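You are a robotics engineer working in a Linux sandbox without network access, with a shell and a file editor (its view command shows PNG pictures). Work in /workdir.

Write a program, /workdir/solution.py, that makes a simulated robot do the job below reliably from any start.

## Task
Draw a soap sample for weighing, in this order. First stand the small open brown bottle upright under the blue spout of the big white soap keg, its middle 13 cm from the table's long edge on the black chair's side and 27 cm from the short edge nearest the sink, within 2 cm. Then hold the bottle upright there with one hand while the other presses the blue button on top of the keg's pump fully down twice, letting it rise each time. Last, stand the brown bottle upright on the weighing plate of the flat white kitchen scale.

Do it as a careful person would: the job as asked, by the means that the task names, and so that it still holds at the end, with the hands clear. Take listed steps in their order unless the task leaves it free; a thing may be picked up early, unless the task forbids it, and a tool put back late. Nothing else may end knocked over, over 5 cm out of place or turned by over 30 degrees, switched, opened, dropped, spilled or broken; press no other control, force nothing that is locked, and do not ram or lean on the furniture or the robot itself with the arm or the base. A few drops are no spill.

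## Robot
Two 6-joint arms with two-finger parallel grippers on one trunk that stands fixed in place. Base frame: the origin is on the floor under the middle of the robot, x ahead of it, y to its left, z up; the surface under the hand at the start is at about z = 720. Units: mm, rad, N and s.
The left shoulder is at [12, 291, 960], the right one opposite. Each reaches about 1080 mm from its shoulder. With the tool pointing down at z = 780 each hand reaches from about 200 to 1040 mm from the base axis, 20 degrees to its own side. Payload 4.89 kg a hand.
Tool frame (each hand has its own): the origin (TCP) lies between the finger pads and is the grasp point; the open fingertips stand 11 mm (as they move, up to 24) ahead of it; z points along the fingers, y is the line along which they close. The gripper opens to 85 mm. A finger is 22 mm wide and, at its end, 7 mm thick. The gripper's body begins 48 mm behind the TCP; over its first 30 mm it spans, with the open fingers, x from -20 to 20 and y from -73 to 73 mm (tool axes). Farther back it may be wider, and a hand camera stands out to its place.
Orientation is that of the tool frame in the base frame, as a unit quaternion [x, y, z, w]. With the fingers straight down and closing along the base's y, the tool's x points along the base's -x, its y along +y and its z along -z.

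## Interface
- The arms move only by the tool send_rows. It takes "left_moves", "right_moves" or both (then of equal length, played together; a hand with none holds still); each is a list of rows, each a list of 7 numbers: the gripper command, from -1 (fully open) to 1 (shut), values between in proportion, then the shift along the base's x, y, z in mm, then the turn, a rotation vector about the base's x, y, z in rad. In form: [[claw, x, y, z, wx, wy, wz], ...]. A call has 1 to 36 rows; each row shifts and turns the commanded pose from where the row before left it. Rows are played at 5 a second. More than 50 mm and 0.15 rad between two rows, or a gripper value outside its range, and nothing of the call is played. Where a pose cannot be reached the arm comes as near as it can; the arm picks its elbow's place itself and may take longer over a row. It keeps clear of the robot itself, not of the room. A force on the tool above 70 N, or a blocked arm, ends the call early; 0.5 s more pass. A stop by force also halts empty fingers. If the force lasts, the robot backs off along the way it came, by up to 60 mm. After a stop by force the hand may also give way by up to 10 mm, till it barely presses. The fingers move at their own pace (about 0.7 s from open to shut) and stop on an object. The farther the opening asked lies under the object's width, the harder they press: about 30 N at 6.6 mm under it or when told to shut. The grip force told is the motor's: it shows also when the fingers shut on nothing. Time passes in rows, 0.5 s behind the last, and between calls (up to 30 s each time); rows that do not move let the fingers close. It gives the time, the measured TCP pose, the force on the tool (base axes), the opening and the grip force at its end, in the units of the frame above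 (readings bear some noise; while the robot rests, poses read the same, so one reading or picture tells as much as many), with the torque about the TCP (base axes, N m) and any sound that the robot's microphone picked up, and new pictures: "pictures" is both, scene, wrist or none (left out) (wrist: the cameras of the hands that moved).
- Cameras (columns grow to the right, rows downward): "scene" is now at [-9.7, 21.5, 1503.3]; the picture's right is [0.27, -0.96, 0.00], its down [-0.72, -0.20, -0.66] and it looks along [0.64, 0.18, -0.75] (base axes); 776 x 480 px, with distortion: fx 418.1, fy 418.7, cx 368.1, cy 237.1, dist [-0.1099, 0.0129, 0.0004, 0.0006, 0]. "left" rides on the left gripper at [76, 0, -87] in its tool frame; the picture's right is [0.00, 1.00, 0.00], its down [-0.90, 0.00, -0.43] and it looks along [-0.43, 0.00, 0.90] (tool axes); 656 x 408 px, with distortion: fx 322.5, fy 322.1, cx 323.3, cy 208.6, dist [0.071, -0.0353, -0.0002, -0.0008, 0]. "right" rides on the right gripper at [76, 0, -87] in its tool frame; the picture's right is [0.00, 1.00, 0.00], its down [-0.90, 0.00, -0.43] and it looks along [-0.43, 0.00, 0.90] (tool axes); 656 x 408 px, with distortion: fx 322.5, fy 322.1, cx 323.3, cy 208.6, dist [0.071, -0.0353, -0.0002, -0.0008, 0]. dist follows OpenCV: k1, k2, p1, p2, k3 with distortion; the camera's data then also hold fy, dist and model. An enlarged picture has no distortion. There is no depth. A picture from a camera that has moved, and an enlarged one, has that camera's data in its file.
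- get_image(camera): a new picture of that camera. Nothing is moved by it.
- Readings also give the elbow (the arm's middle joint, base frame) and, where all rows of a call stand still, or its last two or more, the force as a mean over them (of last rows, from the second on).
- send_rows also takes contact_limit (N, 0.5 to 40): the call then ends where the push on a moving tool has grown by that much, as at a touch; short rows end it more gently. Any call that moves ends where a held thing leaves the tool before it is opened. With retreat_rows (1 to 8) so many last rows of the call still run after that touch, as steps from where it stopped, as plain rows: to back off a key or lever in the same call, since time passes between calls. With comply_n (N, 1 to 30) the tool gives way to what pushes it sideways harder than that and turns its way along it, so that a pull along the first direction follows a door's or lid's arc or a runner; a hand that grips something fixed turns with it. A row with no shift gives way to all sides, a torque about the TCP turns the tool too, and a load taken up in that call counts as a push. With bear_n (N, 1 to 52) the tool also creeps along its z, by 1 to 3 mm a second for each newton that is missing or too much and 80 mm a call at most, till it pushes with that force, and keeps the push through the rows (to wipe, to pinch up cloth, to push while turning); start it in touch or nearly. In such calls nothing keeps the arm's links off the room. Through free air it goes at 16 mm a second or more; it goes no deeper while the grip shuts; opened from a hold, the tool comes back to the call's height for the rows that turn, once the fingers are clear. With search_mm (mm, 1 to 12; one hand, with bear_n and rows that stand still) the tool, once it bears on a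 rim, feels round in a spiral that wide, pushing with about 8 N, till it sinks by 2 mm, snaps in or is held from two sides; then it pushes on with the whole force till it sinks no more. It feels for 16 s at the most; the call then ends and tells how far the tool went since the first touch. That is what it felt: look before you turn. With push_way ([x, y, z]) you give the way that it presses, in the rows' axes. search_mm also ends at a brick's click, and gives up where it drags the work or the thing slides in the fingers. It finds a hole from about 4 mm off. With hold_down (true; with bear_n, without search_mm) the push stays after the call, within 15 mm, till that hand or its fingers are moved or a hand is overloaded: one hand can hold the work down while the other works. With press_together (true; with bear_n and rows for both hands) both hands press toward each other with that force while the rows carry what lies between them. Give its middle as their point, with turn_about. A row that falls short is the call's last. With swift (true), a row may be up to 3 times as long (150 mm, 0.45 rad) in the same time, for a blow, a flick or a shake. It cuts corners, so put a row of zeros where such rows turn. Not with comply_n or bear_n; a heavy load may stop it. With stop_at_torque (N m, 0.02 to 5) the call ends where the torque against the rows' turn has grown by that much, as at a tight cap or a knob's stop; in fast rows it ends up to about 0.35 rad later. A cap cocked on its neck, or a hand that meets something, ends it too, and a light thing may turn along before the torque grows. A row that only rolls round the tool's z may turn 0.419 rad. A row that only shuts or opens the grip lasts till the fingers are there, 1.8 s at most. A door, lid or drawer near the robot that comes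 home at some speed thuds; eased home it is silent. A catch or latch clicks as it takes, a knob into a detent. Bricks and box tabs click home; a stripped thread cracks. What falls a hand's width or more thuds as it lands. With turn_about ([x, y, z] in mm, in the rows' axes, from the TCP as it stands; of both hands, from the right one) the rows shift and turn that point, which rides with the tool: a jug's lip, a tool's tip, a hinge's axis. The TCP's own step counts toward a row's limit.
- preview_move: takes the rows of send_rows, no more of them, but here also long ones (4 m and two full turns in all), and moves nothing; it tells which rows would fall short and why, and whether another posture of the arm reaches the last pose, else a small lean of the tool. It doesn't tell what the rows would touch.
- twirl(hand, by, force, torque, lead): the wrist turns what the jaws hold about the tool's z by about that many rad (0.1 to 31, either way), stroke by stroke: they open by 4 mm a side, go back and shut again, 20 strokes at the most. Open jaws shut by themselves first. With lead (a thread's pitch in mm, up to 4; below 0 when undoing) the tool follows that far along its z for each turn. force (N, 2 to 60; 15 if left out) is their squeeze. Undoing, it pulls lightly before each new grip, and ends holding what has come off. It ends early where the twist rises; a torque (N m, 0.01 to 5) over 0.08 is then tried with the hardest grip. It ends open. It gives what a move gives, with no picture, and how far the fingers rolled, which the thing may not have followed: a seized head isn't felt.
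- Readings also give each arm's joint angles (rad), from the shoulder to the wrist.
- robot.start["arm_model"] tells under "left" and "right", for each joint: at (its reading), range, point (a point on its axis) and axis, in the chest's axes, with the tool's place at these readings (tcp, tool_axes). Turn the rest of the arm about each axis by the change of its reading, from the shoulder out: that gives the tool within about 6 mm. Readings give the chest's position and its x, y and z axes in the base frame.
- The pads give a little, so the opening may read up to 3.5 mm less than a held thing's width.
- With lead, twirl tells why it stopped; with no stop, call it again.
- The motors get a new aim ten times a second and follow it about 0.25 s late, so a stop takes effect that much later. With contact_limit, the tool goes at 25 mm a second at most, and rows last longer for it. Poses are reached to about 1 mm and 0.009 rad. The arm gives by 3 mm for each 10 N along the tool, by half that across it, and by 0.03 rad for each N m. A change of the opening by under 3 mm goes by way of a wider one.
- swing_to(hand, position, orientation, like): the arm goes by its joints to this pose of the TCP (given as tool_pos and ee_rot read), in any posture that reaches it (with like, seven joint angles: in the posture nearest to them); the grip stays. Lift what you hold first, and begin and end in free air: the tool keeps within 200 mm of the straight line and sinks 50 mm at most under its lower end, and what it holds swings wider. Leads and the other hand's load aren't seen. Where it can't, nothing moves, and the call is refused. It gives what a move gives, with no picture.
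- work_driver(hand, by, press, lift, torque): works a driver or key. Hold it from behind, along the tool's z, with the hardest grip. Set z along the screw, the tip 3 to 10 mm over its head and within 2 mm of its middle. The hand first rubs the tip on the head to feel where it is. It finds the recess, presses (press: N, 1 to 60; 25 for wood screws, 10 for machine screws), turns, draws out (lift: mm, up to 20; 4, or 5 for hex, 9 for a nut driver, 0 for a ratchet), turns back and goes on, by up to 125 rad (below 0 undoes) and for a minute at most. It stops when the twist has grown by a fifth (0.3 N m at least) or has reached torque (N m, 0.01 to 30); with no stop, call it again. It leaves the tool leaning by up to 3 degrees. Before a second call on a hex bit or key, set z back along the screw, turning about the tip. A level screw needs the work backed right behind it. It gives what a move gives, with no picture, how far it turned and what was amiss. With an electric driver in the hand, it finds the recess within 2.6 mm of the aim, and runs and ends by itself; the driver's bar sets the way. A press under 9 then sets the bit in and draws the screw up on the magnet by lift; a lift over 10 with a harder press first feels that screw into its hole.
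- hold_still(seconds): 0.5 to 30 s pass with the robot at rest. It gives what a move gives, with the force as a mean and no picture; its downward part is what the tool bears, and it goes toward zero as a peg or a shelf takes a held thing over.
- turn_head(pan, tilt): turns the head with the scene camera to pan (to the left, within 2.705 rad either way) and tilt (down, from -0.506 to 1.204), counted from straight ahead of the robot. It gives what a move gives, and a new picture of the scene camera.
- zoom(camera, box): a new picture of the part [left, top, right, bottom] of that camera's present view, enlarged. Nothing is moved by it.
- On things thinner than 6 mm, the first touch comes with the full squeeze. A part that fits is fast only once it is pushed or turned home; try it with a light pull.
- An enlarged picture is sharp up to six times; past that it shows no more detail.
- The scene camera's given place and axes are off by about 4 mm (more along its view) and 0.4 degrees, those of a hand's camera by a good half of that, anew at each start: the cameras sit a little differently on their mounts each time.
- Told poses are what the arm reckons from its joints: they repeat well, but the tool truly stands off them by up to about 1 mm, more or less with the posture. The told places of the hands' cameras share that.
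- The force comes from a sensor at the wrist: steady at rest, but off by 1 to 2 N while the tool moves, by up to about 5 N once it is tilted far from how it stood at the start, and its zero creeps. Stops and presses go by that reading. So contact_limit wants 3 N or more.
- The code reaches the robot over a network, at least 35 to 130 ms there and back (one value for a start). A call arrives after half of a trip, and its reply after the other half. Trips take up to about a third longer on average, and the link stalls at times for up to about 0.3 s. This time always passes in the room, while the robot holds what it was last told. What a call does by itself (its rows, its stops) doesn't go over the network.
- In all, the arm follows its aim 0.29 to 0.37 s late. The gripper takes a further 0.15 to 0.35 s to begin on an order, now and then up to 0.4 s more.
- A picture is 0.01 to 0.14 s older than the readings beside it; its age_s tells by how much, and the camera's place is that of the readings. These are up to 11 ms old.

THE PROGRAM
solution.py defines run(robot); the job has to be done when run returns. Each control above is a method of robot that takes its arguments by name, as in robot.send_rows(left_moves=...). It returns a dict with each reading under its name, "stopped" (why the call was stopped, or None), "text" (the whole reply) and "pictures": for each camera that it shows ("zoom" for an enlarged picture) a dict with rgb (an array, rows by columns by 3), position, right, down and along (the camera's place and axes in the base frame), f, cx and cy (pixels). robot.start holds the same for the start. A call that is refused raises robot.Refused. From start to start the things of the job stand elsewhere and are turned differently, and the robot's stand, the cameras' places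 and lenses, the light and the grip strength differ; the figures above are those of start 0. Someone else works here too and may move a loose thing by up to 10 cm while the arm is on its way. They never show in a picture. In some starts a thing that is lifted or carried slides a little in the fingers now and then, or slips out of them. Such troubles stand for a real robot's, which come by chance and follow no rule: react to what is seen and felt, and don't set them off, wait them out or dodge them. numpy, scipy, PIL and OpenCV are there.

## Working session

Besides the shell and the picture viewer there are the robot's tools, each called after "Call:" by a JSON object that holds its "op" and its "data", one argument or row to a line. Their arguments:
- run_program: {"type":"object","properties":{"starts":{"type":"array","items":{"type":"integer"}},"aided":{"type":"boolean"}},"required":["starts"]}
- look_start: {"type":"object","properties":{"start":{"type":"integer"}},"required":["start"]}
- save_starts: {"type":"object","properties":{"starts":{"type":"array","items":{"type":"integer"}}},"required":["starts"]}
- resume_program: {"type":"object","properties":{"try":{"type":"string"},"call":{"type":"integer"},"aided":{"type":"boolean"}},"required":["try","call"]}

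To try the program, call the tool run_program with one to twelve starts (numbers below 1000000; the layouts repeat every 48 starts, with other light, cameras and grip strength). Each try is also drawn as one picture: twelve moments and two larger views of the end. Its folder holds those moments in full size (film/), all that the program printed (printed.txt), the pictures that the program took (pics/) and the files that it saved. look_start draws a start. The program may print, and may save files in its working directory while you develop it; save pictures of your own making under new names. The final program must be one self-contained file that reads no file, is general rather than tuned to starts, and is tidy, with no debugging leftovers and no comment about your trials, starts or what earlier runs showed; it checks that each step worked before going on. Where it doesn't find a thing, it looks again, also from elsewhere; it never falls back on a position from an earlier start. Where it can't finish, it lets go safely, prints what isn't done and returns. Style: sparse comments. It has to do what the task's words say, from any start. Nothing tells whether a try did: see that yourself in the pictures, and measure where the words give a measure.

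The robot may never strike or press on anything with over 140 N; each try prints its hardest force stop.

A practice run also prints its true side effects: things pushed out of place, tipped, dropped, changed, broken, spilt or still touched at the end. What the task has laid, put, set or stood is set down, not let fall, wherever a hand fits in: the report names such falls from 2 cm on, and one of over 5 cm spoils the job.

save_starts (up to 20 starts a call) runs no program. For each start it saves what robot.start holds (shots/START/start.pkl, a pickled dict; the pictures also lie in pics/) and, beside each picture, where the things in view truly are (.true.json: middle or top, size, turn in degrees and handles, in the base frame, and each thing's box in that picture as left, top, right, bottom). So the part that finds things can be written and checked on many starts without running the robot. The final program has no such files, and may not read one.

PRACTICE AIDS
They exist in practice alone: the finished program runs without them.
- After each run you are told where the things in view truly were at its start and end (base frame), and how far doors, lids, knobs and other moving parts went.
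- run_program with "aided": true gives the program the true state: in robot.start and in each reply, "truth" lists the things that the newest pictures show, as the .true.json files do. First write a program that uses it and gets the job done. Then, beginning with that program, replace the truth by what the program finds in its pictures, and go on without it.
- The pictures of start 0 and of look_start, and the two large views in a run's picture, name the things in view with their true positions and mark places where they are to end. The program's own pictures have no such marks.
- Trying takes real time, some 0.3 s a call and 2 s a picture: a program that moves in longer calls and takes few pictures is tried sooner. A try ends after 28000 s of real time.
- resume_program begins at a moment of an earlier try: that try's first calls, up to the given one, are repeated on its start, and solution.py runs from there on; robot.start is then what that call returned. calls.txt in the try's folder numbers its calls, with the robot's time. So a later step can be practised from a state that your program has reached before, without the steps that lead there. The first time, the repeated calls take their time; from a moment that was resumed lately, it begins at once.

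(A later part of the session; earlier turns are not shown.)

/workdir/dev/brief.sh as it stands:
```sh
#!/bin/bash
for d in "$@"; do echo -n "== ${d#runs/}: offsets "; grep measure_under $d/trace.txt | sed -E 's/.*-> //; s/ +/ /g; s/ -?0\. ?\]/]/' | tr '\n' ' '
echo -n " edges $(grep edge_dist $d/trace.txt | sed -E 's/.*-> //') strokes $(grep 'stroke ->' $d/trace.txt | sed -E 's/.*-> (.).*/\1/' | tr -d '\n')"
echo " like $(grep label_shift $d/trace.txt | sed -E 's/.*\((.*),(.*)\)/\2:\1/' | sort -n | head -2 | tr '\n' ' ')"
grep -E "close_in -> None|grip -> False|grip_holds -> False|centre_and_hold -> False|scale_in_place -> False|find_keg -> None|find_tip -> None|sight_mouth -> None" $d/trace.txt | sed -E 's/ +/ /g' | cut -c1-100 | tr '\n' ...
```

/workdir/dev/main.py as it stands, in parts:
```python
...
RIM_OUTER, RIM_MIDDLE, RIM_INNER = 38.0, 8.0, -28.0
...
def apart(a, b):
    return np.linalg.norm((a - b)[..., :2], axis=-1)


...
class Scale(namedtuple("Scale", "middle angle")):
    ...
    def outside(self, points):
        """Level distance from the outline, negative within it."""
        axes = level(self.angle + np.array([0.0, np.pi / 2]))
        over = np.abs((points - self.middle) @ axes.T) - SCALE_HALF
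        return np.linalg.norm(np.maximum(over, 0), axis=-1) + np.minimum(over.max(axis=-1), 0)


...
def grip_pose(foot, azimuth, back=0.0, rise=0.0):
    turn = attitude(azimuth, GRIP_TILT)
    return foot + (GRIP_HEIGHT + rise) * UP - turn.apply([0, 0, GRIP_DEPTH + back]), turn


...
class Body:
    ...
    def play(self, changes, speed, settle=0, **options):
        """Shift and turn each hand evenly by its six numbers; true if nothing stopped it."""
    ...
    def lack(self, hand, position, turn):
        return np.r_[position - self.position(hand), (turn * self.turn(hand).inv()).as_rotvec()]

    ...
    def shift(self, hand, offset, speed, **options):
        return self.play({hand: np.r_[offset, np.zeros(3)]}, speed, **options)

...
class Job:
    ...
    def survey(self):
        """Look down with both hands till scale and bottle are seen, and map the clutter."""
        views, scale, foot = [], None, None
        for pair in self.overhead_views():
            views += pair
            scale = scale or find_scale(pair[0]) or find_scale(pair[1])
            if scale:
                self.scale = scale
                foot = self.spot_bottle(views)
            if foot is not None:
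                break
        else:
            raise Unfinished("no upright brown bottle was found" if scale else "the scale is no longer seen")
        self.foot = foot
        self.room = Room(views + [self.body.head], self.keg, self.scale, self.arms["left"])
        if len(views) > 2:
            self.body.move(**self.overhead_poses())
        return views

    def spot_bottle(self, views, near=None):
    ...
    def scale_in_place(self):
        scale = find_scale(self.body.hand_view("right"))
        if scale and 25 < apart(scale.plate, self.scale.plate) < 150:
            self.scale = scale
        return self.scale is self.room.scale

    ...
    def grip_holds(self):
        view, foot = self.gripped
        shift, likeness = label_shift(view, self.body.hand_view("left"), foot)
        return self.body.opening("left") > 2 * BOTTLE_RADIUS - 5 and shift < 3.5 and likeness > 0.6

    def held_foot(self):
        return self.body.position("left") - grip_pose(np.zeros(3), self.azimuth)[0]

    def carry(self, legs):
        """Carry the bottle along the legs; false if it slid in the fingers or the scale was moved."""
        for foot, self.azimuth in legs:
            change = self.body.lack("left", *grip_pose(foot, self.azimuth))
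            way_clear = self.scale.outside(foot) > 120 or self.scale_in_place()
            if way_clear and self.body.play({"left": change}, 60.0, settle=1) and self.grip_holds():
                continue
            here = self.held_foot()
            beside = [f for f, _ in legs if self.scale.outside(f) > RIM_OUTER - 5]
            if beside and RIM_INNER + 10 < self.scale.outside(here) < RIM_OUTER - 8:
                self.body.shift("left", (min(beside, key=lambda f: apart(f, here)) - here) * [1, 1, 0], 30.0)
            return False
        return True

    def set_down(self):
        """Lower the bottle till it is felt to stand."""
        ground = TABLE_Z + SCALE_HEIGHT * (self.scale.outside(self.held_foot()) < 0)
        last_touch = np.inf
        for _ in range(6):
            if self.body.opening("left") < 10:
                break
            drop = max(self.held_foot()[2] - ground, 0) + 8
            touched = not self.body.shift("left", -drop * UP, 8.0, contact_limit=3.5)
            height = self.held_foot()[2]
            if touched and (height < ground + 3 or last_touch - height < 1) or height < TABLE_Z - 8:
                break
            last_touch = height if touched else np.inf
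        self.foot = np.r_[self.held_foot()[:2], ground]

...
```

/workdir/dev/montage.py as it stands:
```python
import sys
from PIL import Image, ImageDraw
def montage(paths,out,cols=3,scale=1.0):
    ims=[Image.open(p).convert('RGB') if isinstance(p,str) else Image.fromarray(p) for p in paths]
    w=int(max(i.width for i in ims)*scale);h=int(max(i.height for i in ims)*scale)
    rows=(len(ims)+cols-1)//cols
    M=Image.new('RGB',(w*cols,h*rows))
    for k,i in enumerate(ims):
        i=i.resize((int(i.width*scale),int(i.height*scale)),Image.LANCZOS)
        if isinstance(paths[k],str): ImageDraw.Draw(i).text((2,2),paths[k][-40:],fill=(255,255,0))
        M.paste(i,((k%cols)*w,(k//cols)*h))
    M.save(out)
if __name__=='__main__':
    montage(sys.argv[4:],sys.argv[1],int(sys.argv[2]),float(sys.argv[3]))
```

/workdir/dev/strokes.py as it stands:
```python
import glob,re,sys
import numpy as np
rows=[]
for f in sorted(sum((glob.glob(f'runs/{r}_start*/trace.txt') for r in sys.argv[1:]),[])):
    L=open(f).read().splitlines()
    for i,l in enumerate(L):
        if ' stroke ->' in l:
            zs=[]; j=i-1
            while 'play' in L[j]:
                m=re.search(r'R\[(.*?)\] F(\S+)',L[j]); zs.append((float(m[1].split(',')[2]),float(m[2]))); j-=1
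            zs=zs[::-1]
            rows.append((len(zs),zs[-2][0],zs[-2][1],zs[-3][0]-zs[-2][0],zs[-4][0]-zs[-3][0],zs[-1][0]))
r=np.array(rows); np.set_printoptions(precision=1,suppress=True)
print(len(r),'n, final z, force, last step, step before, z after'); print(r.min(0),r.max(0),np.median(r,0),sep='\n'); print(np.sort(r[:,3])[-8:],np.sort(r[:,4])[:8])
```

Call:
{"op": "run_program", "data": {
  "starts": [107,114,111]
}}

```text
start 107: the program ran to its end; ended at 246 s after 182 calls; force stops 0; side effects: none; picture: runs/012_start107/film.png
truly, at the start (base frame, mm): brown bottle middle [578.0, 77.0, 770.0], turned 125.0 degrees; filling spot top [820.0, 40.0, 720.0], turned 180.0 degrees; soap pump middle [820.0, -110.0, 1040.0], slid to -0.0 (shut 0.0, open 40.0); kitchen scale pan top [623.0, 290.0, 738.0], turned -90.0 degrees
truly, at the end (base frame, mm): brown bottle middle [628.0, 290.0, 788.0], turned 136.0 degrees; filling spot top [820.0, 40.0, 720.0], turned 180.0 degrees; soap pump middle [820.0, -110.0, 1040.0], slid to -0.0 (shut 0.0, open 40.0); kitchen scale pan top [623.0, 290.0, 738.0], turned -90.0 degrees; bottle cap middle [605.0, -150.0, 817.0], turned 180.0 degrees; bottle cap middle [530.0, -80.0, 817.0], turned 180.0 degrees; kitchen scale tare button middle [519.0, 235.0, 739.0], slid to -0.0 (shut 0.0, open 2.0); bottle cap middle [530.0, -160.0, 817.0], turned 180.0 degrees; soap keg middle [820.0, -77.0, 855.0], turned 180.0 degrees; kitchen scale middle [605.0, 290.0, 729.0], turned -90.0 degrees; small bottle middle [513.0, 460.0, 772.0], turned 60.0 degrees; small bottle middle [592.0, 463.0, 772.0], turned 100.0 degrees; small soap bottle middle [605.0, -150.0, 772.0], turned 180.0 degrees
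truly, parts that move: soap pump slides from 0 (shut) to 40 (open) mm: -0 at the start, -0 to 40 on the way, -0 at the end; kitchen scale tare button slides from 0 (shut) to 2 (open) mm: -0 at the start, -0 to -0 on the way, -0 at the end
The sample is drawn and stands on the scale.

start 114: the program ran to its end; ended at 223 s after 164 calls; force stops 0; side effects: none; picture: runs/012_start114/film.png
truly, at the start (base frame, mm): brown bottle middle [617.0, 51.0, 770.0], turned 9.0 degrees; filling spot top [870.0, 40.0, 720.0], turned 180.0 degrees; soap pump middle [870.0, -110.0, 1040.0], slid to -0.0 (shut 0.0, open 40.0); kitchen scale pan top [673.0, 290.0, 738.0], turned -90.0 degrees
truly, at the end (base frame, mm): brown bottle middle [673.0, 297.0, 788.0], turned 19.0 degrees; filling spot top [870.0, 40.0, 720.0], turned 180.0 degrees; soap pump middle [870.0, -110.0, 1040.0], slid to -0.0 (shut 0.0, open 40.0); kitchen scale pan top [673.0, 290.0, 738.0], turned -90.0 degrees; bottle cap middle [655.0, -150.0, 817.0], turned 180.0 degrees; bottle cap middle [580.0, -80.0, 817.0], turned 180.0 degrees; kitchen scale tare button middle [569.0, 235.0, 739.0], slid to -0.0 (shut 0.0, open 2.0); bottle cap middle [580.0, -160.0, 817.0], turned 180.0 degrees; soap keg middle [870.0, -77.0, 855.0], turned 180.0 degrees; kitchen scale middle [655.0, 290.0, 729.0], turned -90.0 degrees; small bottle middle [563.0, 460.0, 772.0], turned 60.0 degrees; small bottle middle [642.0, 463.0, 772.0], turned 100.0 degrees; small soap bottle middle [655.0, -150.0, 772.0], turned 180.0 degrees
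truly, parts that move: soap pump slides from 0 (shut) to 40 (open) mm: -0 at the start, -0 to 40 on the way, -0 at the end; kitchen scale tare button slides from 0 (shut) to 2 (open) mm: -0 at the start, -0 to -0 on the way, -0 at the end
The sample is drawn and stands on the scale.

start 111: the program ran to its end; ended at 235 s after 174 calls; force stops 0; side effects: none; picture: runs/012_start111/film.png
truly, at the start (base frame, mm): brown bottle middle [650.0, 55.0, 770.0], turned -93.0 degrees; filling spot top [920.0, 40.0, 720.0], turned 180.0 degrees; soap pump middle [920.0, -110.0, 1040.0], slid to -0.0 (shut 0.0, open 40.0); kitchen scale pan top [723.0, 290.0, 738.0], turned -90.0 degrees
truly, at the end (base frame, mm): brown bottle middle [718.0, 291.0, 788.0], turned -68.0 degrees; filling spot top [920.0, 40.0, 720.0], turned 180.0 degrees; soap pump middle [920.0, -110.0, 1040.0], slid to -0.0 (shut 0.0, open 40.0); kitchen scale pan top [723.0, 290.0, 738.0], turned -90.0 degrees; bottle cap middle [705.0, -150.0, 817.0], turned 180.0 degrees; bottle cap middle [630.0, -80.0, 817.0], turned 180.0 degrees; kitchen scale tare button middle [619.0, 235.0, 739.0], slid to -0.0 (shut 0.0, open 2.0); bottle cap middle [630.0, -160.0, 817.0], turned 180.0 degrees; soap keg middle [920.0, -77.0, 855.0], turned 180.0 degrees; kitchen scale middle [705.0, 290.0, 729.0], turned -90.0 degrees; small bottle middle [613.0, 460.0, 772.0], turned 60.0 degrees; small bottle middle [692.0, 463.0, 772.0], turned 100.0 degrees; small soap bottle middle [705.0, -150.0, 772.0], turned 180.0 degrees
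truly, parts that move: soap pump slides from 0 (shut) to 40 (open) mm: -0 at the start, -0 to 40 on the way, -0 at the end; kitchen scale tare button slides from 0 (shut) to 2 (open) mm: -0 at the start, -0 to -0 on the way, -0 at the end
The sample is drawn and stands on the scale.
```

```bash
cd /workdir && dev/brief.sh runs/012_start*; python3 dev/strokes.py 011 012; for s in 107 114 111; do grep -A7 "scale_in_place -> False" runs/012_start$s/trace.txt | sed -E 's/ +/ /g; s/ R\[.*//; s/keg\(.*\) scale/scale/' | cut -c1-120; done; python3 - <<'EOF'
import sys,glob; sys.path.insert(0,'dev')
from montage import montage
montage([sorted(glob.glob(d+'/pics/*_right.png'))[-1] for d in sorted(glob.glob('runs/012_start*'))],'/tmp/m.png',3,0.8)
EOF
```

```text
== 012_start107: offsets [-2. -2.] [ 0.2 0.2]  edges [126. 270.] strokes TT like 0.38:13.24 0.93:0.00 
     17.2 close_in -> None;152.9 grip_holds -> False;197.2 scale_in_place -> False;
== 012_start111: offsets [-1.5 -3.1] [-0. -0.1]  edges [124. 266.] strokes TT like 0.96:0.00 0.97:0.00 
     29.6 grip -> False;
== 012_start114: offsets [-4.9 2.2] [ 0.3 0.7]  edges [130. 268.] strokes TT like 0.93:0.00 0.94:0.00 
     21.6 close_in -> None;163.8 scale_in_place -> False;
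10 n, final z, force, last step, step before, z after
[   5.  1040.5   24.5    0.1    0.6 1100.2]
[   6.  1041.    29.9    0.5    3.5 1102.2]
[   5.5 1040.7   26.1    0.1    2.3 1100.8]
[0.1 0.1 0.1 0.1 0.3 0.3 0.5 0.5] [0.6 0.7 0.7 0.7 1.5 3.2 3.2 3.3]
197.2 scale_in_place -> False
197.2 carry -> False
201.3 play -> False L[584.3, 271.4, 784.8] w38.8
201.3 set_down -> None scale([602.5 285. 738. ],0.02) foot[585.5 270.7 738. ]
203.0 play -> True L[584.3, 271.5, 784.8] w74.8
205.3 play -> True L[503.6, 317.3, 876.4] w74.8
205.3 let_go -> None
206.8 play -> True L[504.8, 317.4, 956.5] w74.8
163.8 scale_in_place -> False
163.8 carry -> False
167.9 play -> False L[750.4, 119.9, 765.8] w39.6
167.9 set_down -> None scale([655. 290. 738.],0.00) foot[751.6 119.1 720. ]
169.8 play -> True L[750.4, 119.9, 765.8] w74.3
172.1 play -> True L[674.4, 172.7, 858.3] w74.3
172.1 let_go -> None
173.6 play -> True L[674.5, 172.8, 938.6] w74.3
```

View /tmp/m.png

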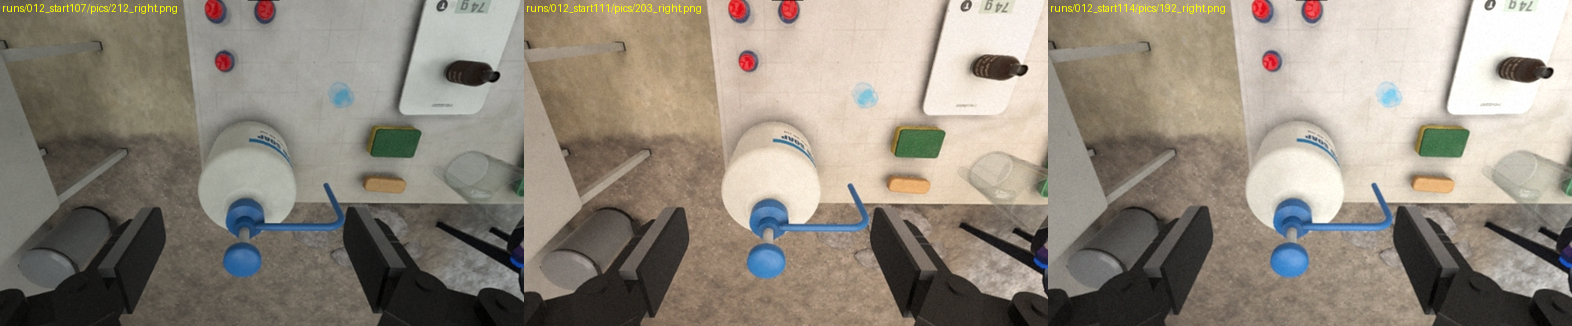

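```bash
cd /workdir && python3 - <<'EOF'
s=open('dev/main.py').read()
def between(a,b,new):
    global s
    i=s.index(a); j=s.index(b,i); s=s[:i]+new+s[j:]
def rep(a,b):
    global s
    assert a in s,a
    s=s.replace(a,b)
between("    def carry(self, legs):","    def set_down(self):",'''    def carry(self, legs):
        """Carry the bottle along the legs; false if it slid in the fingers or the scale was moved."""
        if all(self.carry_leg(*leg) for leg in legs):
            return True
        # The bottle is never put down astride the scale's rim.
        here = self.held_foot()
        beside = [foot for foot, _ in legs if self.scale.outside(foot) > RIM_OUTER - 5]
        if beside and RIM_INNER + 10 < self.scale.outside(here) < RIM_OUTER - 8:
            nearest = min(beside, key=lambda foot: apart(foot, here))
            self.body.shift("left", (nearest - here) * [1, 1, 0], 30.0)
        return False

    def carry_leg(self, foot, azimuth):
        if self.scale.outside(foot) < 120 and not self.scale_in_place():
            return False
        self.azimuth = azimuth
        change = self.body.lack("left", *grip_pose(foot, azimuth))
        return self.body.play({"left": change}, 60.0, settle=1) and self.grip_holds()

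''')
rep("foot = self.spot_bottle(views)\n            if foot","foot = self.spot_bottle(pair)\n            if foot")
open('dev/main.py','w').write(s)
EOF
cp dev/main.py solution.py; python3 -c "import solution"; awk 'length>120' solution.py | wc -l; sed -n '/^class Job/,$p' solution.py | sed -n '1,175p'
```

```text
0
class Job:
    """The left hand carries and holds the bottle, the right one works the pump."""

    def __init__(self, robot):
        self.body = Body(robot)
        chest = np.array(robot.start["chest position"])
        self.arms = {hand: Arm(robot.start["arm_model"][hand], chest) for hand in ("left", "right")}
        self.keg = self.scale = self.room = None
        self.foot = self.azimuth = self.gripped = None

    # Looking

    def look_around(self):
        down = attitude(0.0, 0.0)
        for spread, pan, tilt in ((380, 0.0, 0.85), (470, -0.25, 0.75), (470, 0.25, 0.8), (520, 0.0, 0.7)):
            self.body.move(left=(at_height([430, spread], 530), down), right=(at_height([430, -spread], 530), down))
            view = self.body.head_view(pan, tilt)
            self.keg, self.scale = find_keg(view), find_scale(view) or self.scale
            if self.keg and self.scale:
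                return
        raise Unfinished(f"the {'scale' if self.keg else 'keg'} was not found")

    def overhead_poses(self):
        down = attitude(0.0, 0.0)
        return {"left": (at_height(self.scale.plate + [-90, -50, 0], 420), down),
                "right": (at_height(self.keg.button + [-170, 20, 0], 480), down)}

    def overhead_views(self):
        poses = self.overhead_poses()
        for offset in ([0, 0, 0], [-150, 0, 60], [80, 0, 60], [-200, -100, 80], [-200, 120, 80]):
            self.body.move(**{hand: (position + offset, turn) for hand, (position, turn) in poses.items()})
            yield [self.body.hand_view("left"), self.body.hand_view("right")]

    def survey(self):
        """Look down with both hands till scale and bottle are seen, and map the clutter."""
        views, scale, foot = [], None, None
        for pair in self.overhead_views():
            views += pair
            scale = scale or find_scale(pair[0]) or find_scale(pair[1])
            if scale:
                self.scale = scale
                foot = self.spot_bottle(pair)
            if foot is not None:
                break
        else:
            raise Unfinished("no upright brown bottle was found" if scale else "the scale is no longer seen")
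        self.foot = foot
        self.room = Room(views + [self.body.head], self.keg, self.scale, self.arms["left"])
        if len(views) > 2:
            self.body.move(**self.overhead_poses())
        return views

    def spot_bottle(self, views, near=None):
        finds = []
        for view in views:
            foot, fit = find_bottle(view, 0.0, near)
            if foot is None or self.scale.outside(foot) < BOTTLE_RADIUS + 25:
                raised, raised_fit = find_bottle(view, SCALE_HEIGHT, near)
                if raised is not None and self.scale.outside(raised) < -5:
                    foot, fit = raised, raised_fit
            if foot is not None:
                finds.append((fit, foot))
        return max(finds, key=lambda find: find[0])[1] if finds else None

    def scale_in_place(self):
        scale = find_scale(self.body.hand_view("right"))
        if scale and 25 < apart(scale.plate, self.scale.plate) < 150:
            self.scale = scale
        return self.scale is self.room.scale

    def right_views(self, position, turn):
        for offset in ([0, 0, 0], [-30, -30, 0], [-20, 40, 15], [-50, 0, 0]):
            self.body.move(right=(position + offset, turn))
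            yield self.body.hand_view("right", mask=False)

    def refine_keg(self):
        poses = self.overhead_poses()
        self.body.move(**poses)
        for view in self.right_views(*poses["right"]):
            keg = find_keg(view)
            if keg and apart(keg.tip, self.keg.tip) < 70:
                self.keg = keg
                return
        raise Unfinished("the keg is not seen from close by")

    def risen_button(self, azimuth):
        lookout = at_height(self.keg.button, BUTTON_TOP + 110) - 85 * level(azimuth)
        for view in self.right_views(lookout, attitude(azimuth, PRESS_TILT)):
            for button in find_buttons(view):
                if apart(button, self.keg.button) < 15:
                    return button
        raise Unfinished("the pump's button is not seen standing up")

    def measure_under_spout(self):
        """The level offset of the bottle's mouth from the spout, or None where they are not seen together."""
        self.body.move(right=self.overhead_poses()["right"])
        views = [self.body.hand_view("left"), self.body.hand_view("right", mask=False), self.spout_close_up()]
        pairs = [(view, self.sight_mouth(view), find_tip(view, self.keg.tip)) for view in views]
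        pairs = [pair for pair in pairs if pair[1] is not None and pair[2] is not None]
        if len(pairs) < 2:
            return None
        mouth = triangulate([(view, mouth) for view, mouth, _ in pairs])
        self.keg = self.keg._replace(tip=triangulate([(view, tip) for view, _, tip in pairs]))
        return (mouth - self.keg.tip) * [1, 1, 0]

    def spout_close_up(self):
        return self.body.head_close_up(at_height(self.keg.tip, 80), 100)

    def sight_mouth(self, view):
        ways = 24.0 * np.array([view.sideways(self.foot), UP])
        foot, fit = fit_bottle(view, self.foot, ways, heights=(62.0, BOTTLE_HEIGHT))
        return foot + BOTTLE_HEIGHT * UP if fit > 0.5 else None

    # Handling the bottle

    def reach(self, back=0.0, rise=0.0, speed=150.0):
        """Bring the left hand this far from its grip; false if it touches something on the way in."""
        pose = grip_pose(self.foot, self.azimuth, back, rise)
        if back < LOOK_BACK:
            return self.body.play({"left": self.body.lack("left", *pose)}, 25.0, settle=1, contact_limit=8.0)
        self.body.move(speed, left=pose)
        return True

    def close_in(self, back, rise=0.0):
        """Come this near and look; gives the bottle's foot if it still stands in its place."""
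        if not self.reach(back, rise):
            return None
        foot = self.spot_bottle([self.body.hand_view("left")], self.foot)
        return foot if foot is not None and apart(foot, self.foot) < 15 else None

    def pick_up(self):
        for _ in range(8):
            self.azimuth = self.room.grip_azimuth(self.foot)
            self.body.claw["left"] = AJAR
            for back, rise in ((LOOK_BACK, LOOK_RISE), (LOOK_BACK, 0.0), (LAST_LOOK, 0.0)):
                seen = self.close_in(back, rise)
                if seen is None:
                    break
                self.foot = np.r_[(self.foot + seen)[:2] / 2, seen[2]]
            if seen is not None and self.grip():
                return
            self.withdraw()
            self.survey()
        raise Unfinished("the bottle could not be gripped")

    def grip(self):
        if not self.reach():
            return False
        self.body.set_claw("left", SHUT)
        if abs(self.body.opening("left") - 2 * BOTTLE_RADIUS) > 5:
            self.let_go()
            return False
        self.gripped = self.body.hand_view("left"), self.foot
        return True

    def grip_holds(self):
        view, foot = self.gripped
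        shift, likeness = label_shift(view, self.body.hand_view("left"), foot)
        return self.body.opening("left") > 2 * BOTTLE_RADIUS - 5 and shift < 3.5 and likeness > 0.6

    def held_foot(self):
        return self.body.position("left") - grip_pose(np.zeros(3), self.azimuth)[0]

    def carry(self, legs):
        """Carry the bottle along the legs; false if it slid in the fingers or the scale was moved."""
        if all(self.carry_leg(*leg) for leg in legs):
            return True
        # The bottle is never put down astride the scale's rim.
        here = self.held_foot()
        beside = [foot for foot, _ in legs if self.scale.outside(foot) > RIM_OUTER - 5]
        if beside and RIM_INNER + 10 < self.scale.outside(here) < RIM_OUTER - 8:
            nearest = min(beside, key=lambda foot: apart(foot, here))
            self.body.shift("left", (nearest - here) * [1, 1, 0], 30.0)
        return False
```

Call:
{"op": "run_program", "data": {
  "starts": [20,21,22,23,24,25,26,27,28]
}}

```text
start 20: the program ran to its end; ended at 213 s after 157 calls; force stops 0; side effects: none; picture: runs/013_start20/film.png
truly, at the start (base frame, mm): brown bottle middle [533.0, -107.0, 770.0], turned -97.0 degrees; filling spot top [920.0, -10.0, 720.0], turned -180.0 degrees; soap pump middle [920.0, -160.0, 1040.0], slid to -0.0 (shut 0.0, open 40.0); kitchen scale pan top [723.0, 240.0, 738.0], turned -90.0 degrees
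truly, at the end (base frame, mm): brown bottle middle [721.0, 241.0, 788.0], turned -75.0 degrees; filling spot top [920.0, -10.0, 720.0], turned -180.0 degrees; soap pump middle [920.0, -160.0, 1040.0], slid to -0.0 (shut 0.0, open 40.0); kitchen scale pan top [723.0, 240.0, 738.0], turned -90.0 degrees; bottle cap middle [705.0, -200.0, 817.0], turned -180.0 degrees; bottle cap middle [630.0, -130.0, 817.0], turned -180.0 degrees; kitchen scale tare button middle [619.0, 185.0, 739.0], slid to -0.0 (shut 0.0, open 2.0); bottle cap middle [630.0, -210.0, 817.0], turned -180.0 degrees; soap keg middle [920.0, -127.0, 855.0], turned -180.0 degrees; kitchen scale middle [705.0, 240.0, 729.0], turned -90.0 degrees; small bottle middle [612.0, 410.0, 772.0], turned 60.0 degrees; small bottle middle [692.0, 413.0, 772.0], turned 100.0 degrees; small soap bottle middle [705.0, -200.0, 772.0], turned -180.0 degrees
truly, parts that move: soap pump slides from 0 (shut) to 40 (open) mm: -0 at the start, -0 to 40 on the way, -0 at the end; kitchen scale tare button slides from 0 (shut) to 2 (open) mm: -0 at the start, -0 to -0 on the way, -0 at the end
The sample is drawn and stands on the scale.

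start 21: the program ran to its end; ended at 170 s after 132 calls; force stops 0; side effects: none; picture: runs/013_start21/film.png
truly, at the start (base frame, mm): brown bottle middle [659.0, 69.0, 770.0], turned 71.0 degrees; filling spot top [820.0, -10.0, 720.0], turned 180.0 degrees; soap pump middle [820.0, -160.0, 1040.0], slid to -0.0 (shut 0.0, open 40.0); kitchen scale pan top [623.0, 240.0, 738.0], turned -90.0 degrees; bottle cap middle [530.0, -130.0, 817.0], turned 180.0 degrees; bottle cap middle [530.0, -210.0, 817.0], turned 180.0 degrees; bottle cap middle [605.0, -200.0, 817.0], turned 180.0 degrees
truly, at the end (base frame, mm): brown bottle middle [621.0, 244.0, 788.0], turned 80.0 degrees; filling spot top [820.0, -10.0, 720.0], turned 180.0 degrees; soap pump middle [820.0, -160.0, 1040.0], slid to -0.0 (shut 0.0, open 40.0); kitchen scale pan top [623.0, 240.0, 738.0], turned -90.0 degrees; bottle cap middle [605.0, -200.0, 817.0], turned 180.0 degrees; bottle cap middle [530.0, -130.0, 817.0], turned 180.0 degrees; kitchen scale tare button middle [519.0, 185.0, 739.0], slid to -0.0 (shut 0.0, open 2.0); bottle cap middle [530.0, -210.0, 817.0], turned 180.0 degrees; soap keg middle [820.0, -127.0, 855.0], turned 180.0 degrees; kitchen scale middle [605.0, 240.0, 729.0], turned -90.0 degrees; small bottle middle [513.0, 410.0, 772.0], turned 60.0 degrees; small bottle middle [592.0, 413.0, 772.0], turned 100.0 degrees; small soap bottle middle [605.0, -200.0, 772.0], turned 180.0 degrees
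truly, parts that move: soap pump slides from 0 (shut) to 40 (open) mm: -0 at the start, -0 to 40 on the way, -0 at the end; kitchen scale tare button slides from 0 (shut) to 2 (open) mm: -0 at the start, -0 to -0 on the way, -0 at the end
The sample is drawn and stands on the scale.

start 22: the program ran to its end; ended at 18 s after 11 calls; force stops 0; side effects: none; picture: runs/013_start22/film.png
truly, at the start (base frame, mm): brown bottle middle [508.0, -346.0, 770.0], turned -29.0 degrees; filling spot top [608.0, -622.0, 720.0], turned 135.0 degrees; soap pump middle [502.0, -728.0, 1040.0], slid to -0.0 (shut 0.0, open 40.0); kitchen scale pan top [646.0, -306.0, 738.0], turned -135.0 degrees; bottle cap middle [318.0, -502.0, 817.0], turned 135.0 degrees
truly, at the end (base frame, mm): brown bottle middle [508.0, -346.0, 770.0], turned -29.0 degrees; filling spot top [608.0, -622.0, 720.0], turned 135.0 degrees; soap pump middle [502.0, -728.0, 1040.0], slid to -0.0 (shut 0.0, open 40.0); kitchen scale pan top [646.0, -306.0, 738.0], turned -135.0 degrees; bottle cap middle [318.0, -502.0, 817.0], turned 135.0 degrees
truly, parts that move: soap pump slides from 0 (shut) to 40 (open) mm: -0 at the start, -0 to -0 on the way, -0 at the end
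Not done: stand the bottle under the spout; press the pump twice; stand the bottle on the scale (the keg was not found).

start 23: the program ran to its end; ended at 191 s after 142 calls; force stops 0; side effects: none; picture: runs/013_start23/film.png
truly, at the start (base frame, mm): brown bottle middle [457.0, -162.0, 770.0], turned -113.0 degrees; filling spot top [820.0, -10.0, 720.0], turned -180.0 degrees; soap pump middle [820.0, -160.0, 1040.0], slid to -0.0 (shut 0.0, open 40.0); kitchen scale pan top [623.0, 240.0, 738.0], turned -90.0 degrees
truly, at the end (base frame, mm): brown bottle middle [618.0, 245.0, 788.0], turned -104.0 degrees; filling spot top [820.0, -10.0, 720.0], turned -180.0 degrees; soap pump middle [820.0, -160.0, 1040.0], slid to -0.0 (shut 0.0, open 40.0); kitchen scale pan top [623.0, 240.0, 738.0], turned -90.0 degrees; bottle cap middle [605.0, -200.0, 817.0], turned -180.0 degrees; bottle cap middle [530.0, -130.0, 817.0], turned -180.0 degrees; kitchen scale tare button middle [519.0, 185.0, 739.0], slid to -0.0 (shut 0.0, open 2.0); bottle cap middle [530.0, -210.0, 817.0], turned -180.0 degrees; soap keg middle [820.0, -127.0, 855.0], turned -180.0 degrees; kitchen scale middle [605.0, 240.0, 729.0], turned -90.0 degrees; small bottle middle [512.0, 410.0, 772.0], turned 60.0 degrees; small bottle middle [592.0, 413.0, 772.0], turned 100.0 degrees; small soap bottle middle [605.0, -200.0, 772.0], turned -180.0 degrees
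truly, parts that move: soap pump slides from 0 (shut) to 40 (open) mm: -0 at the start, -0 to 40 on the way, -0 at the end; kitchen scale tare button slides from 0 (shut) to 2 (open) mm: -0 at the start, -0 to -0 on the way, -0 at the end
The sample is drawn and stands on the scale.

start 24: the program ran to its end; ended at 165 s after 113 calls; force stops 0; side effects: none; picture: runs/013_start24/film.png
truly, at the start (base frame, mm): brown bottle middle [668.0, -76.0, 770.0], turned -74.0 degrees; filling spot top [820.0, -10.0, 720.0], turned 180.0 degrees; soap pump middle [820.0, -160.0, 1040.0], slid to -0.0 (shut 0.0, open 40.0); kitchen scale pan top [623.0, 240.0, 738.0], turned -90.0 degrees; bottle cap middle [530.0, -130.0, 817.0], turned 180.0 degrees; bottle cap middle [530.0, -210.0, 817.0], turned 180.0 degrees
truly, at the end (base frame, mm): brown bottle middle [621.0, 233.0, 788.0], turned -47.0 degrees; filling spot top [820.0, -10.0, 720.0], turned 180.0 degrees; soap pump middle [820.0, -160.0, 1040.0], slid to -0.0 (shut 0.0, open 40.0); kitchen scale pan top [623.0, 240.0, 738.0], turned -90.0 degrees; bottle cap middle [605.0, -200.0, 817.0], turned 180.0 degrees; bottle cap middle [530.0, -130.0, 817.0], turned 180.0 degrees; kitchen scale tare button middle [519.0, 185.0, 739.0], slid to -0.0 (shut 0.0, open 2.0); bottle cap middle [530.0, -210.0, 817.0], turned 180.0 degrees; soap keg middle [820.0, -127.0, 855.0], turned 180.0 degrees; kitchen scale middle [605.0, 240.0, 729.0], turned -90.0 degrees; small bottle middle [513.0, 410.0, 772.0], turned 60.0 degrees; small soap bottle middle [605.0, -200.0, 772.0], turned 180.0 degrees; small bottle middle [592.0, 413.0, 772.0], turned 100.0 degrees
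truly, parts that move: soap pump slides from 0 (shut) to 40 (open) mm: -0 at the start, -0 to 40 on the way, -0 at the end; kitchen scale tare button slides from 0 (shut) to 2 (open) mm: -0 at the start, -0 to -0 on the way, -0 at the end
The sample is drawn and stands on the scale.

start 25: the program ran to its end; ended at 183 s after 139 calls; force stops 0; side effects: none; picture: runs/013_start25/film.png
truly, at the start (base frame, mm): brown bottle middle [623.0, 103.0, 770.0], turned 17.0 degrees; filling spot top [870.0, -10.0, 720.0], turned -180.0 degrees; soap pump middle [870.0, -160.0, 1040.0], slid to -0.0 (shut 0.0, open 40.0); kitchen scale pan top [673.0, 240.0, 738.0], turned -90.0 degrees
truly, at the end (base frame, mm): brown bottle middle [671.0, 240.0, 788.0], turned 36.0 degrees; filling spot top [870.0, -10.0, 720.0], turned -180.0 degrees; soap pump middle [870.0, -160.0, 1040.0], slid to -0.0 (shut 0.0, open 40.0); kitchen scale pan top [673.0, 240.0, 738.0], turned -90.0 degrees; bottle cap middle [655.0, -200.0, 817.0], turned -180.0 degrees; bottle cap middle [580.0, -130.0, 817.0], turned -180.0 degrees; kitchen scale tare button middle [569.0, 185.0, 739.0], slid to -0.0 (shut 0.0, open 2.0); bottle cap middle [580.0, -210.0, 817.0], turned -180.0 degrees; soap keg middle [870.0, -127.0, 855.0], turned 180.0 degrees; kitchen scale middle [655.0, 240.0, 729.0], turned -90.0 degrees; small bottle middle [562.0, 410.0, 772.0], turned 60.0 degrees; small bottle middle [642.0, 413.0, 772.0], turned 100.0 degrees; small soap bottle middle [655.0, -200.0, 772.0], turned -180.0 degrees
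truly, parts that move: soap pump slides from 0 (shut) to 40 (open) mm: -0 at the start, -0 to 40 on the way, -0 at the end; kitchen scale tare button slides from 0 (shut) to 2 (open) mm: -0 at the start, -0 to -0 on the way, -0 at the end
The sample is drawn and stands on the scale.

start 26: the program ran to its end; ended at 183 s after 133 calls; force stops 0; side effects: none; picture: runs/013_start26/film.png
truly, at the start (base frame, mm): brown bottle middle [631.0, 95.0, 770.0], turned 153.0 degrees; filling spot top [870.0, 40.0, 720.0], turned 180.0 degrees; soap pump middle [870.0, -110.0, 1040.0], slid to -0.0 (shut 0.0, open 40.0); kitchen scale pan top [673.0, 290.0, 738.0], turned -90.0 degrees
truly, at the end (base frame, mm): brown bottle middle [669.0, 287.0, 788.0], turned 162.0 degrees; filling spot top [870.0, 40.0, 720.0], turned 180.0 degrees; soap pump middle [870.0, -110.0, 1040.0], slid to -0.0 (shut 0.0, open 40.0); kitchen scale pan top [673.0, 290.0, 738.0], turned -90.0 degrees; bottle cap middle [655.0, -150.0, 817.0], turned 180.0 degrees; bottle cap middle [580.0, -80.0, 817.0], turned 180.0 degrees; kitchen scale tare button middle [569.0, 235.0, 739.0], slid to -0.0 (shut 0.0, open 2.0); bottle cap middle [580.0, -160.0, 817.0], turned 180.0 degrees; soap keg middle [870.0, -77.0, 855.0], turned 180.0 degrees; kitchen scale middle [655.0, 290.0, 729.0], turned -90.0 degrees; small bottle middle [563.0, 460.0, 772.0], turned 60.0 degrees; small soap bottle middle [655.0, -150.0, 772.0], turned 180.0 degrees; small bottle middle [642.0, 463.0, 772.0], turned 100.0 degrees
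truly, parts that move: soap pump slides from 0 (shut) to 40 (open) mm: -0 at the start, -0 to 40 on the way, -0 at the end; kitchen scale tare button slides from 0 (shut) to 2 (open) mm: -0 at the start, -0 to -0 on the way, -0 at the end
The sample is drawn and stands on the scale.

start 27: the program ran to its end; ended at 179 s after 131 calls; force stops 0; side effects: none; picture: runs/013_start27/film.png
truly, at the start (base frame, mm): brown bottle middle [684.0, -113.0, 770.0], turned -135.0 degrees; filling spot top [820.0, -60.0, 720.0], turned 180.0 degrees; soap pump middle [820.0, -210.0, 1040.0], slid to -0.0 (shut 0.0, open 40.0); kitchen scale pan top [623.0, 190.0, 738.0], turned -90.0 degrees
truly, at the end (base frame, mm): brown bottle middle [619.0, 190.0, 788.0], turned -114.0 degrees; filling spot top [820.0, -60.0, 720.0], turned 180.0 degrees; soap pump middle [820.0, -210.0, 1040.0], slid to -0.0 (shut 0.0, open 40.0); kitchen scale pan top [623.0, 190.0, 738.0], turned -90.0 degrees; bottle cap middle [605.0, -250.0, 817.0], turned 180.0 degrees; bottle cap middle [530.0, -180.0, 817.0], turned 180.0 degrees; kitchen scale tare button middle [519.0, 135.0, 739.0], slid to -0.0 (shut 0.0, open 2.0); bottle cap middle [530.0, -260.0, 817.0], turned 180.0 degrees; soap keg middle [820.0, -177.0, 855.0], turned 180.0 degrees; kitchen scale middle [605.0, 190.0, 729.0], turned -90.0 degrees; small bottle middle [513.0, 360.0, 772.0], turned 60.0 degrees; small bottle middle [592.0, 363.0, 772.0], turned 100.0 degrees; small soap bottle middle [605.0, -250.0, 772.0], turned 180.0 degrees
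truly, parts that move: soap pump slides from 0 (shut) to 40 (open) mm: -0 at the start, -0 to 40 on the way, -0 at the end; kitchen scale tare button slides from 0 (shut) to 2 (open) mm: -0 at the start, -0 to -0 on the way, -0 at the end
The sample is drawn and stands on the scale.

start 28: the program ran to its end; ended at 189 s after 143 calls; force stops 0; side effects: none; picture: runs/013_start28/film.png
truly, at the start (base frame, mm): brown bottle middle [445.0, 56.0, 770.0], turned 108.0 degrees; filling spot top [820.0, -60.0, 720.0], turned 180.0 degrees; soap pump middle [820.0, -210.0, 1040.0], slid to -0.0 (shut 0.0, open 40.0); kitchen scale pan top [623.0, 190.0, 738.0], turned -90.0 degrees
truly, at the end (base frame, mm): brown bottle middle [622.0, 190.0, 788.0], turned 140.0 degrees; filling spot top [820.0, -60.0, 720.0], turned 180.0 degrees; soap pump middle [820.0, -210.0, 1040.0], slid to -0.0 (shut 0.0, open 40.0); kitchen scale pan top [623.0, 190.0, 738.0], turned -90.0 degrees; bottle cap middle [605.0, -250.0, 817.0], turned 180.0 degrees; bottle cap middle [530.0, -180.0, 817.0], turned 180.0 degrees; kitchen scale tare button middle [519.0, 135.0, 739.0], slid to -0.0 (shut 0.0, open 2.0); bottle cap middle [530.0, -260.0, 817.0], turned 180.0 degrees; soap keg middle [820.0, -177.0, 855.0], turned 180.0 degrees; kitchen scale middle [605.0, 190.0, 729.0], turned -90.0 degrees; small bottle middle [513.0, 360.0, 772.0], turned 60.0 degrees; small bottle middle [592.0, 363.0, 772.0], turned 100.0 degrees; small soap bottle middle [605.0, -250.0, 772.0], turned 180.0 degrees
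truly, parts that move: soap pump slides from 0 (shut) to 40 (open) mm: -0 at the start, -0 to 40 on the way, -0 at the end; kitchen scale tare button slides from 0 (shut) to 2 (open) mm: -0 at the start, -0 to -0 on the way, -0 at the end
The sample is drawn and stands on the scale.
```

View /workdir/runs/013_start22/film.png

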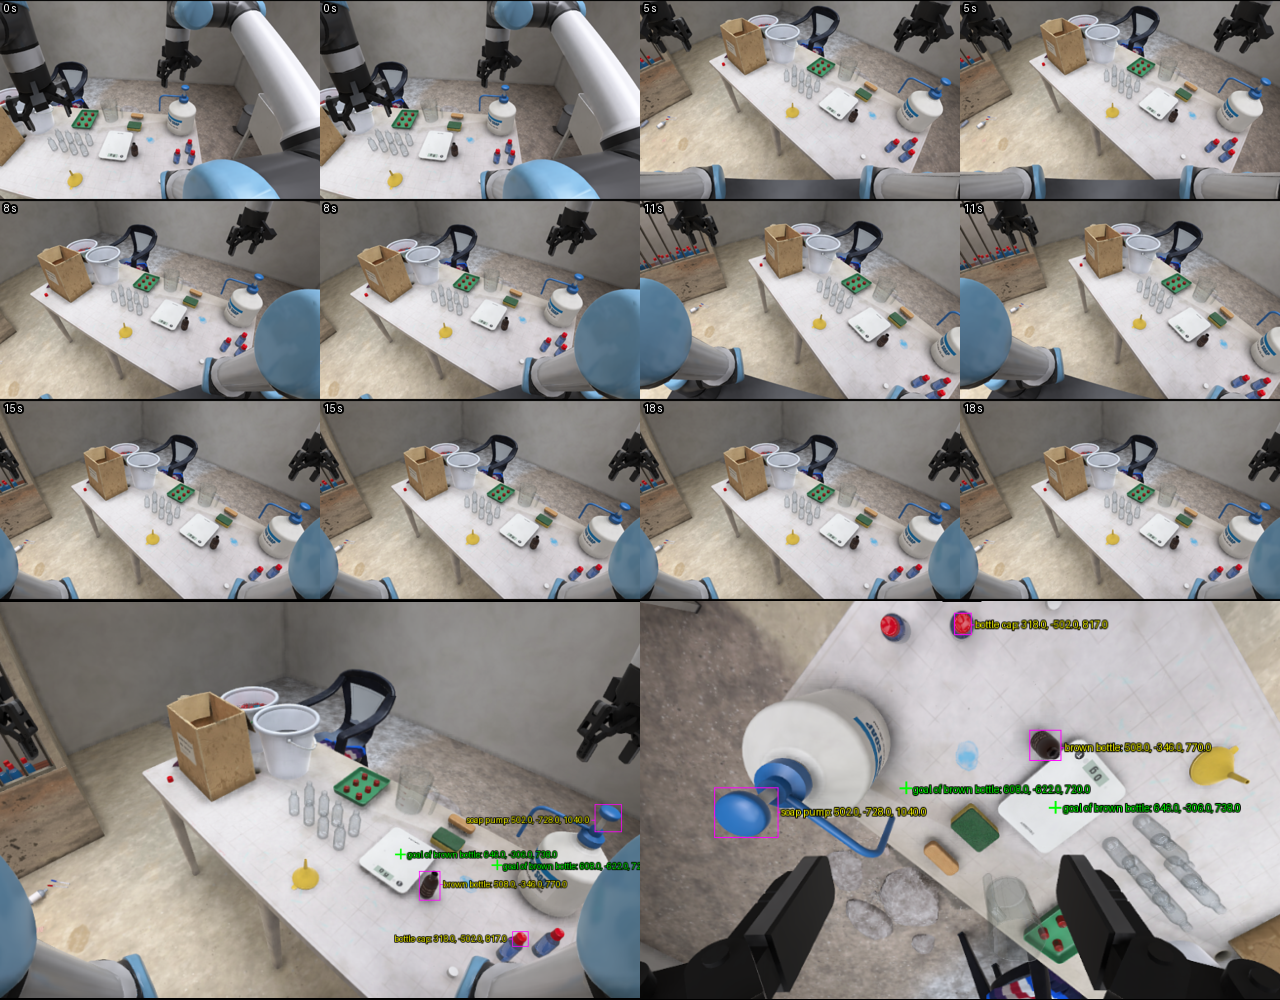

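Call:
{"op": "save_starts", "data": {
  "starts": [22,70,118]
}}

```text
shots/22: start.pkl, pics/000_scene.true.json, pics/000_right.true.json, pics/000_left.true.json
shots/70: start.pkl, pics/000_scene.true.json, pics/000_right.true.json, pics/000_left.true.json
shots/118: start.pkl, pics/000_scene.true.json, pics/000_right.true.json, pics/000_left.true.json
```

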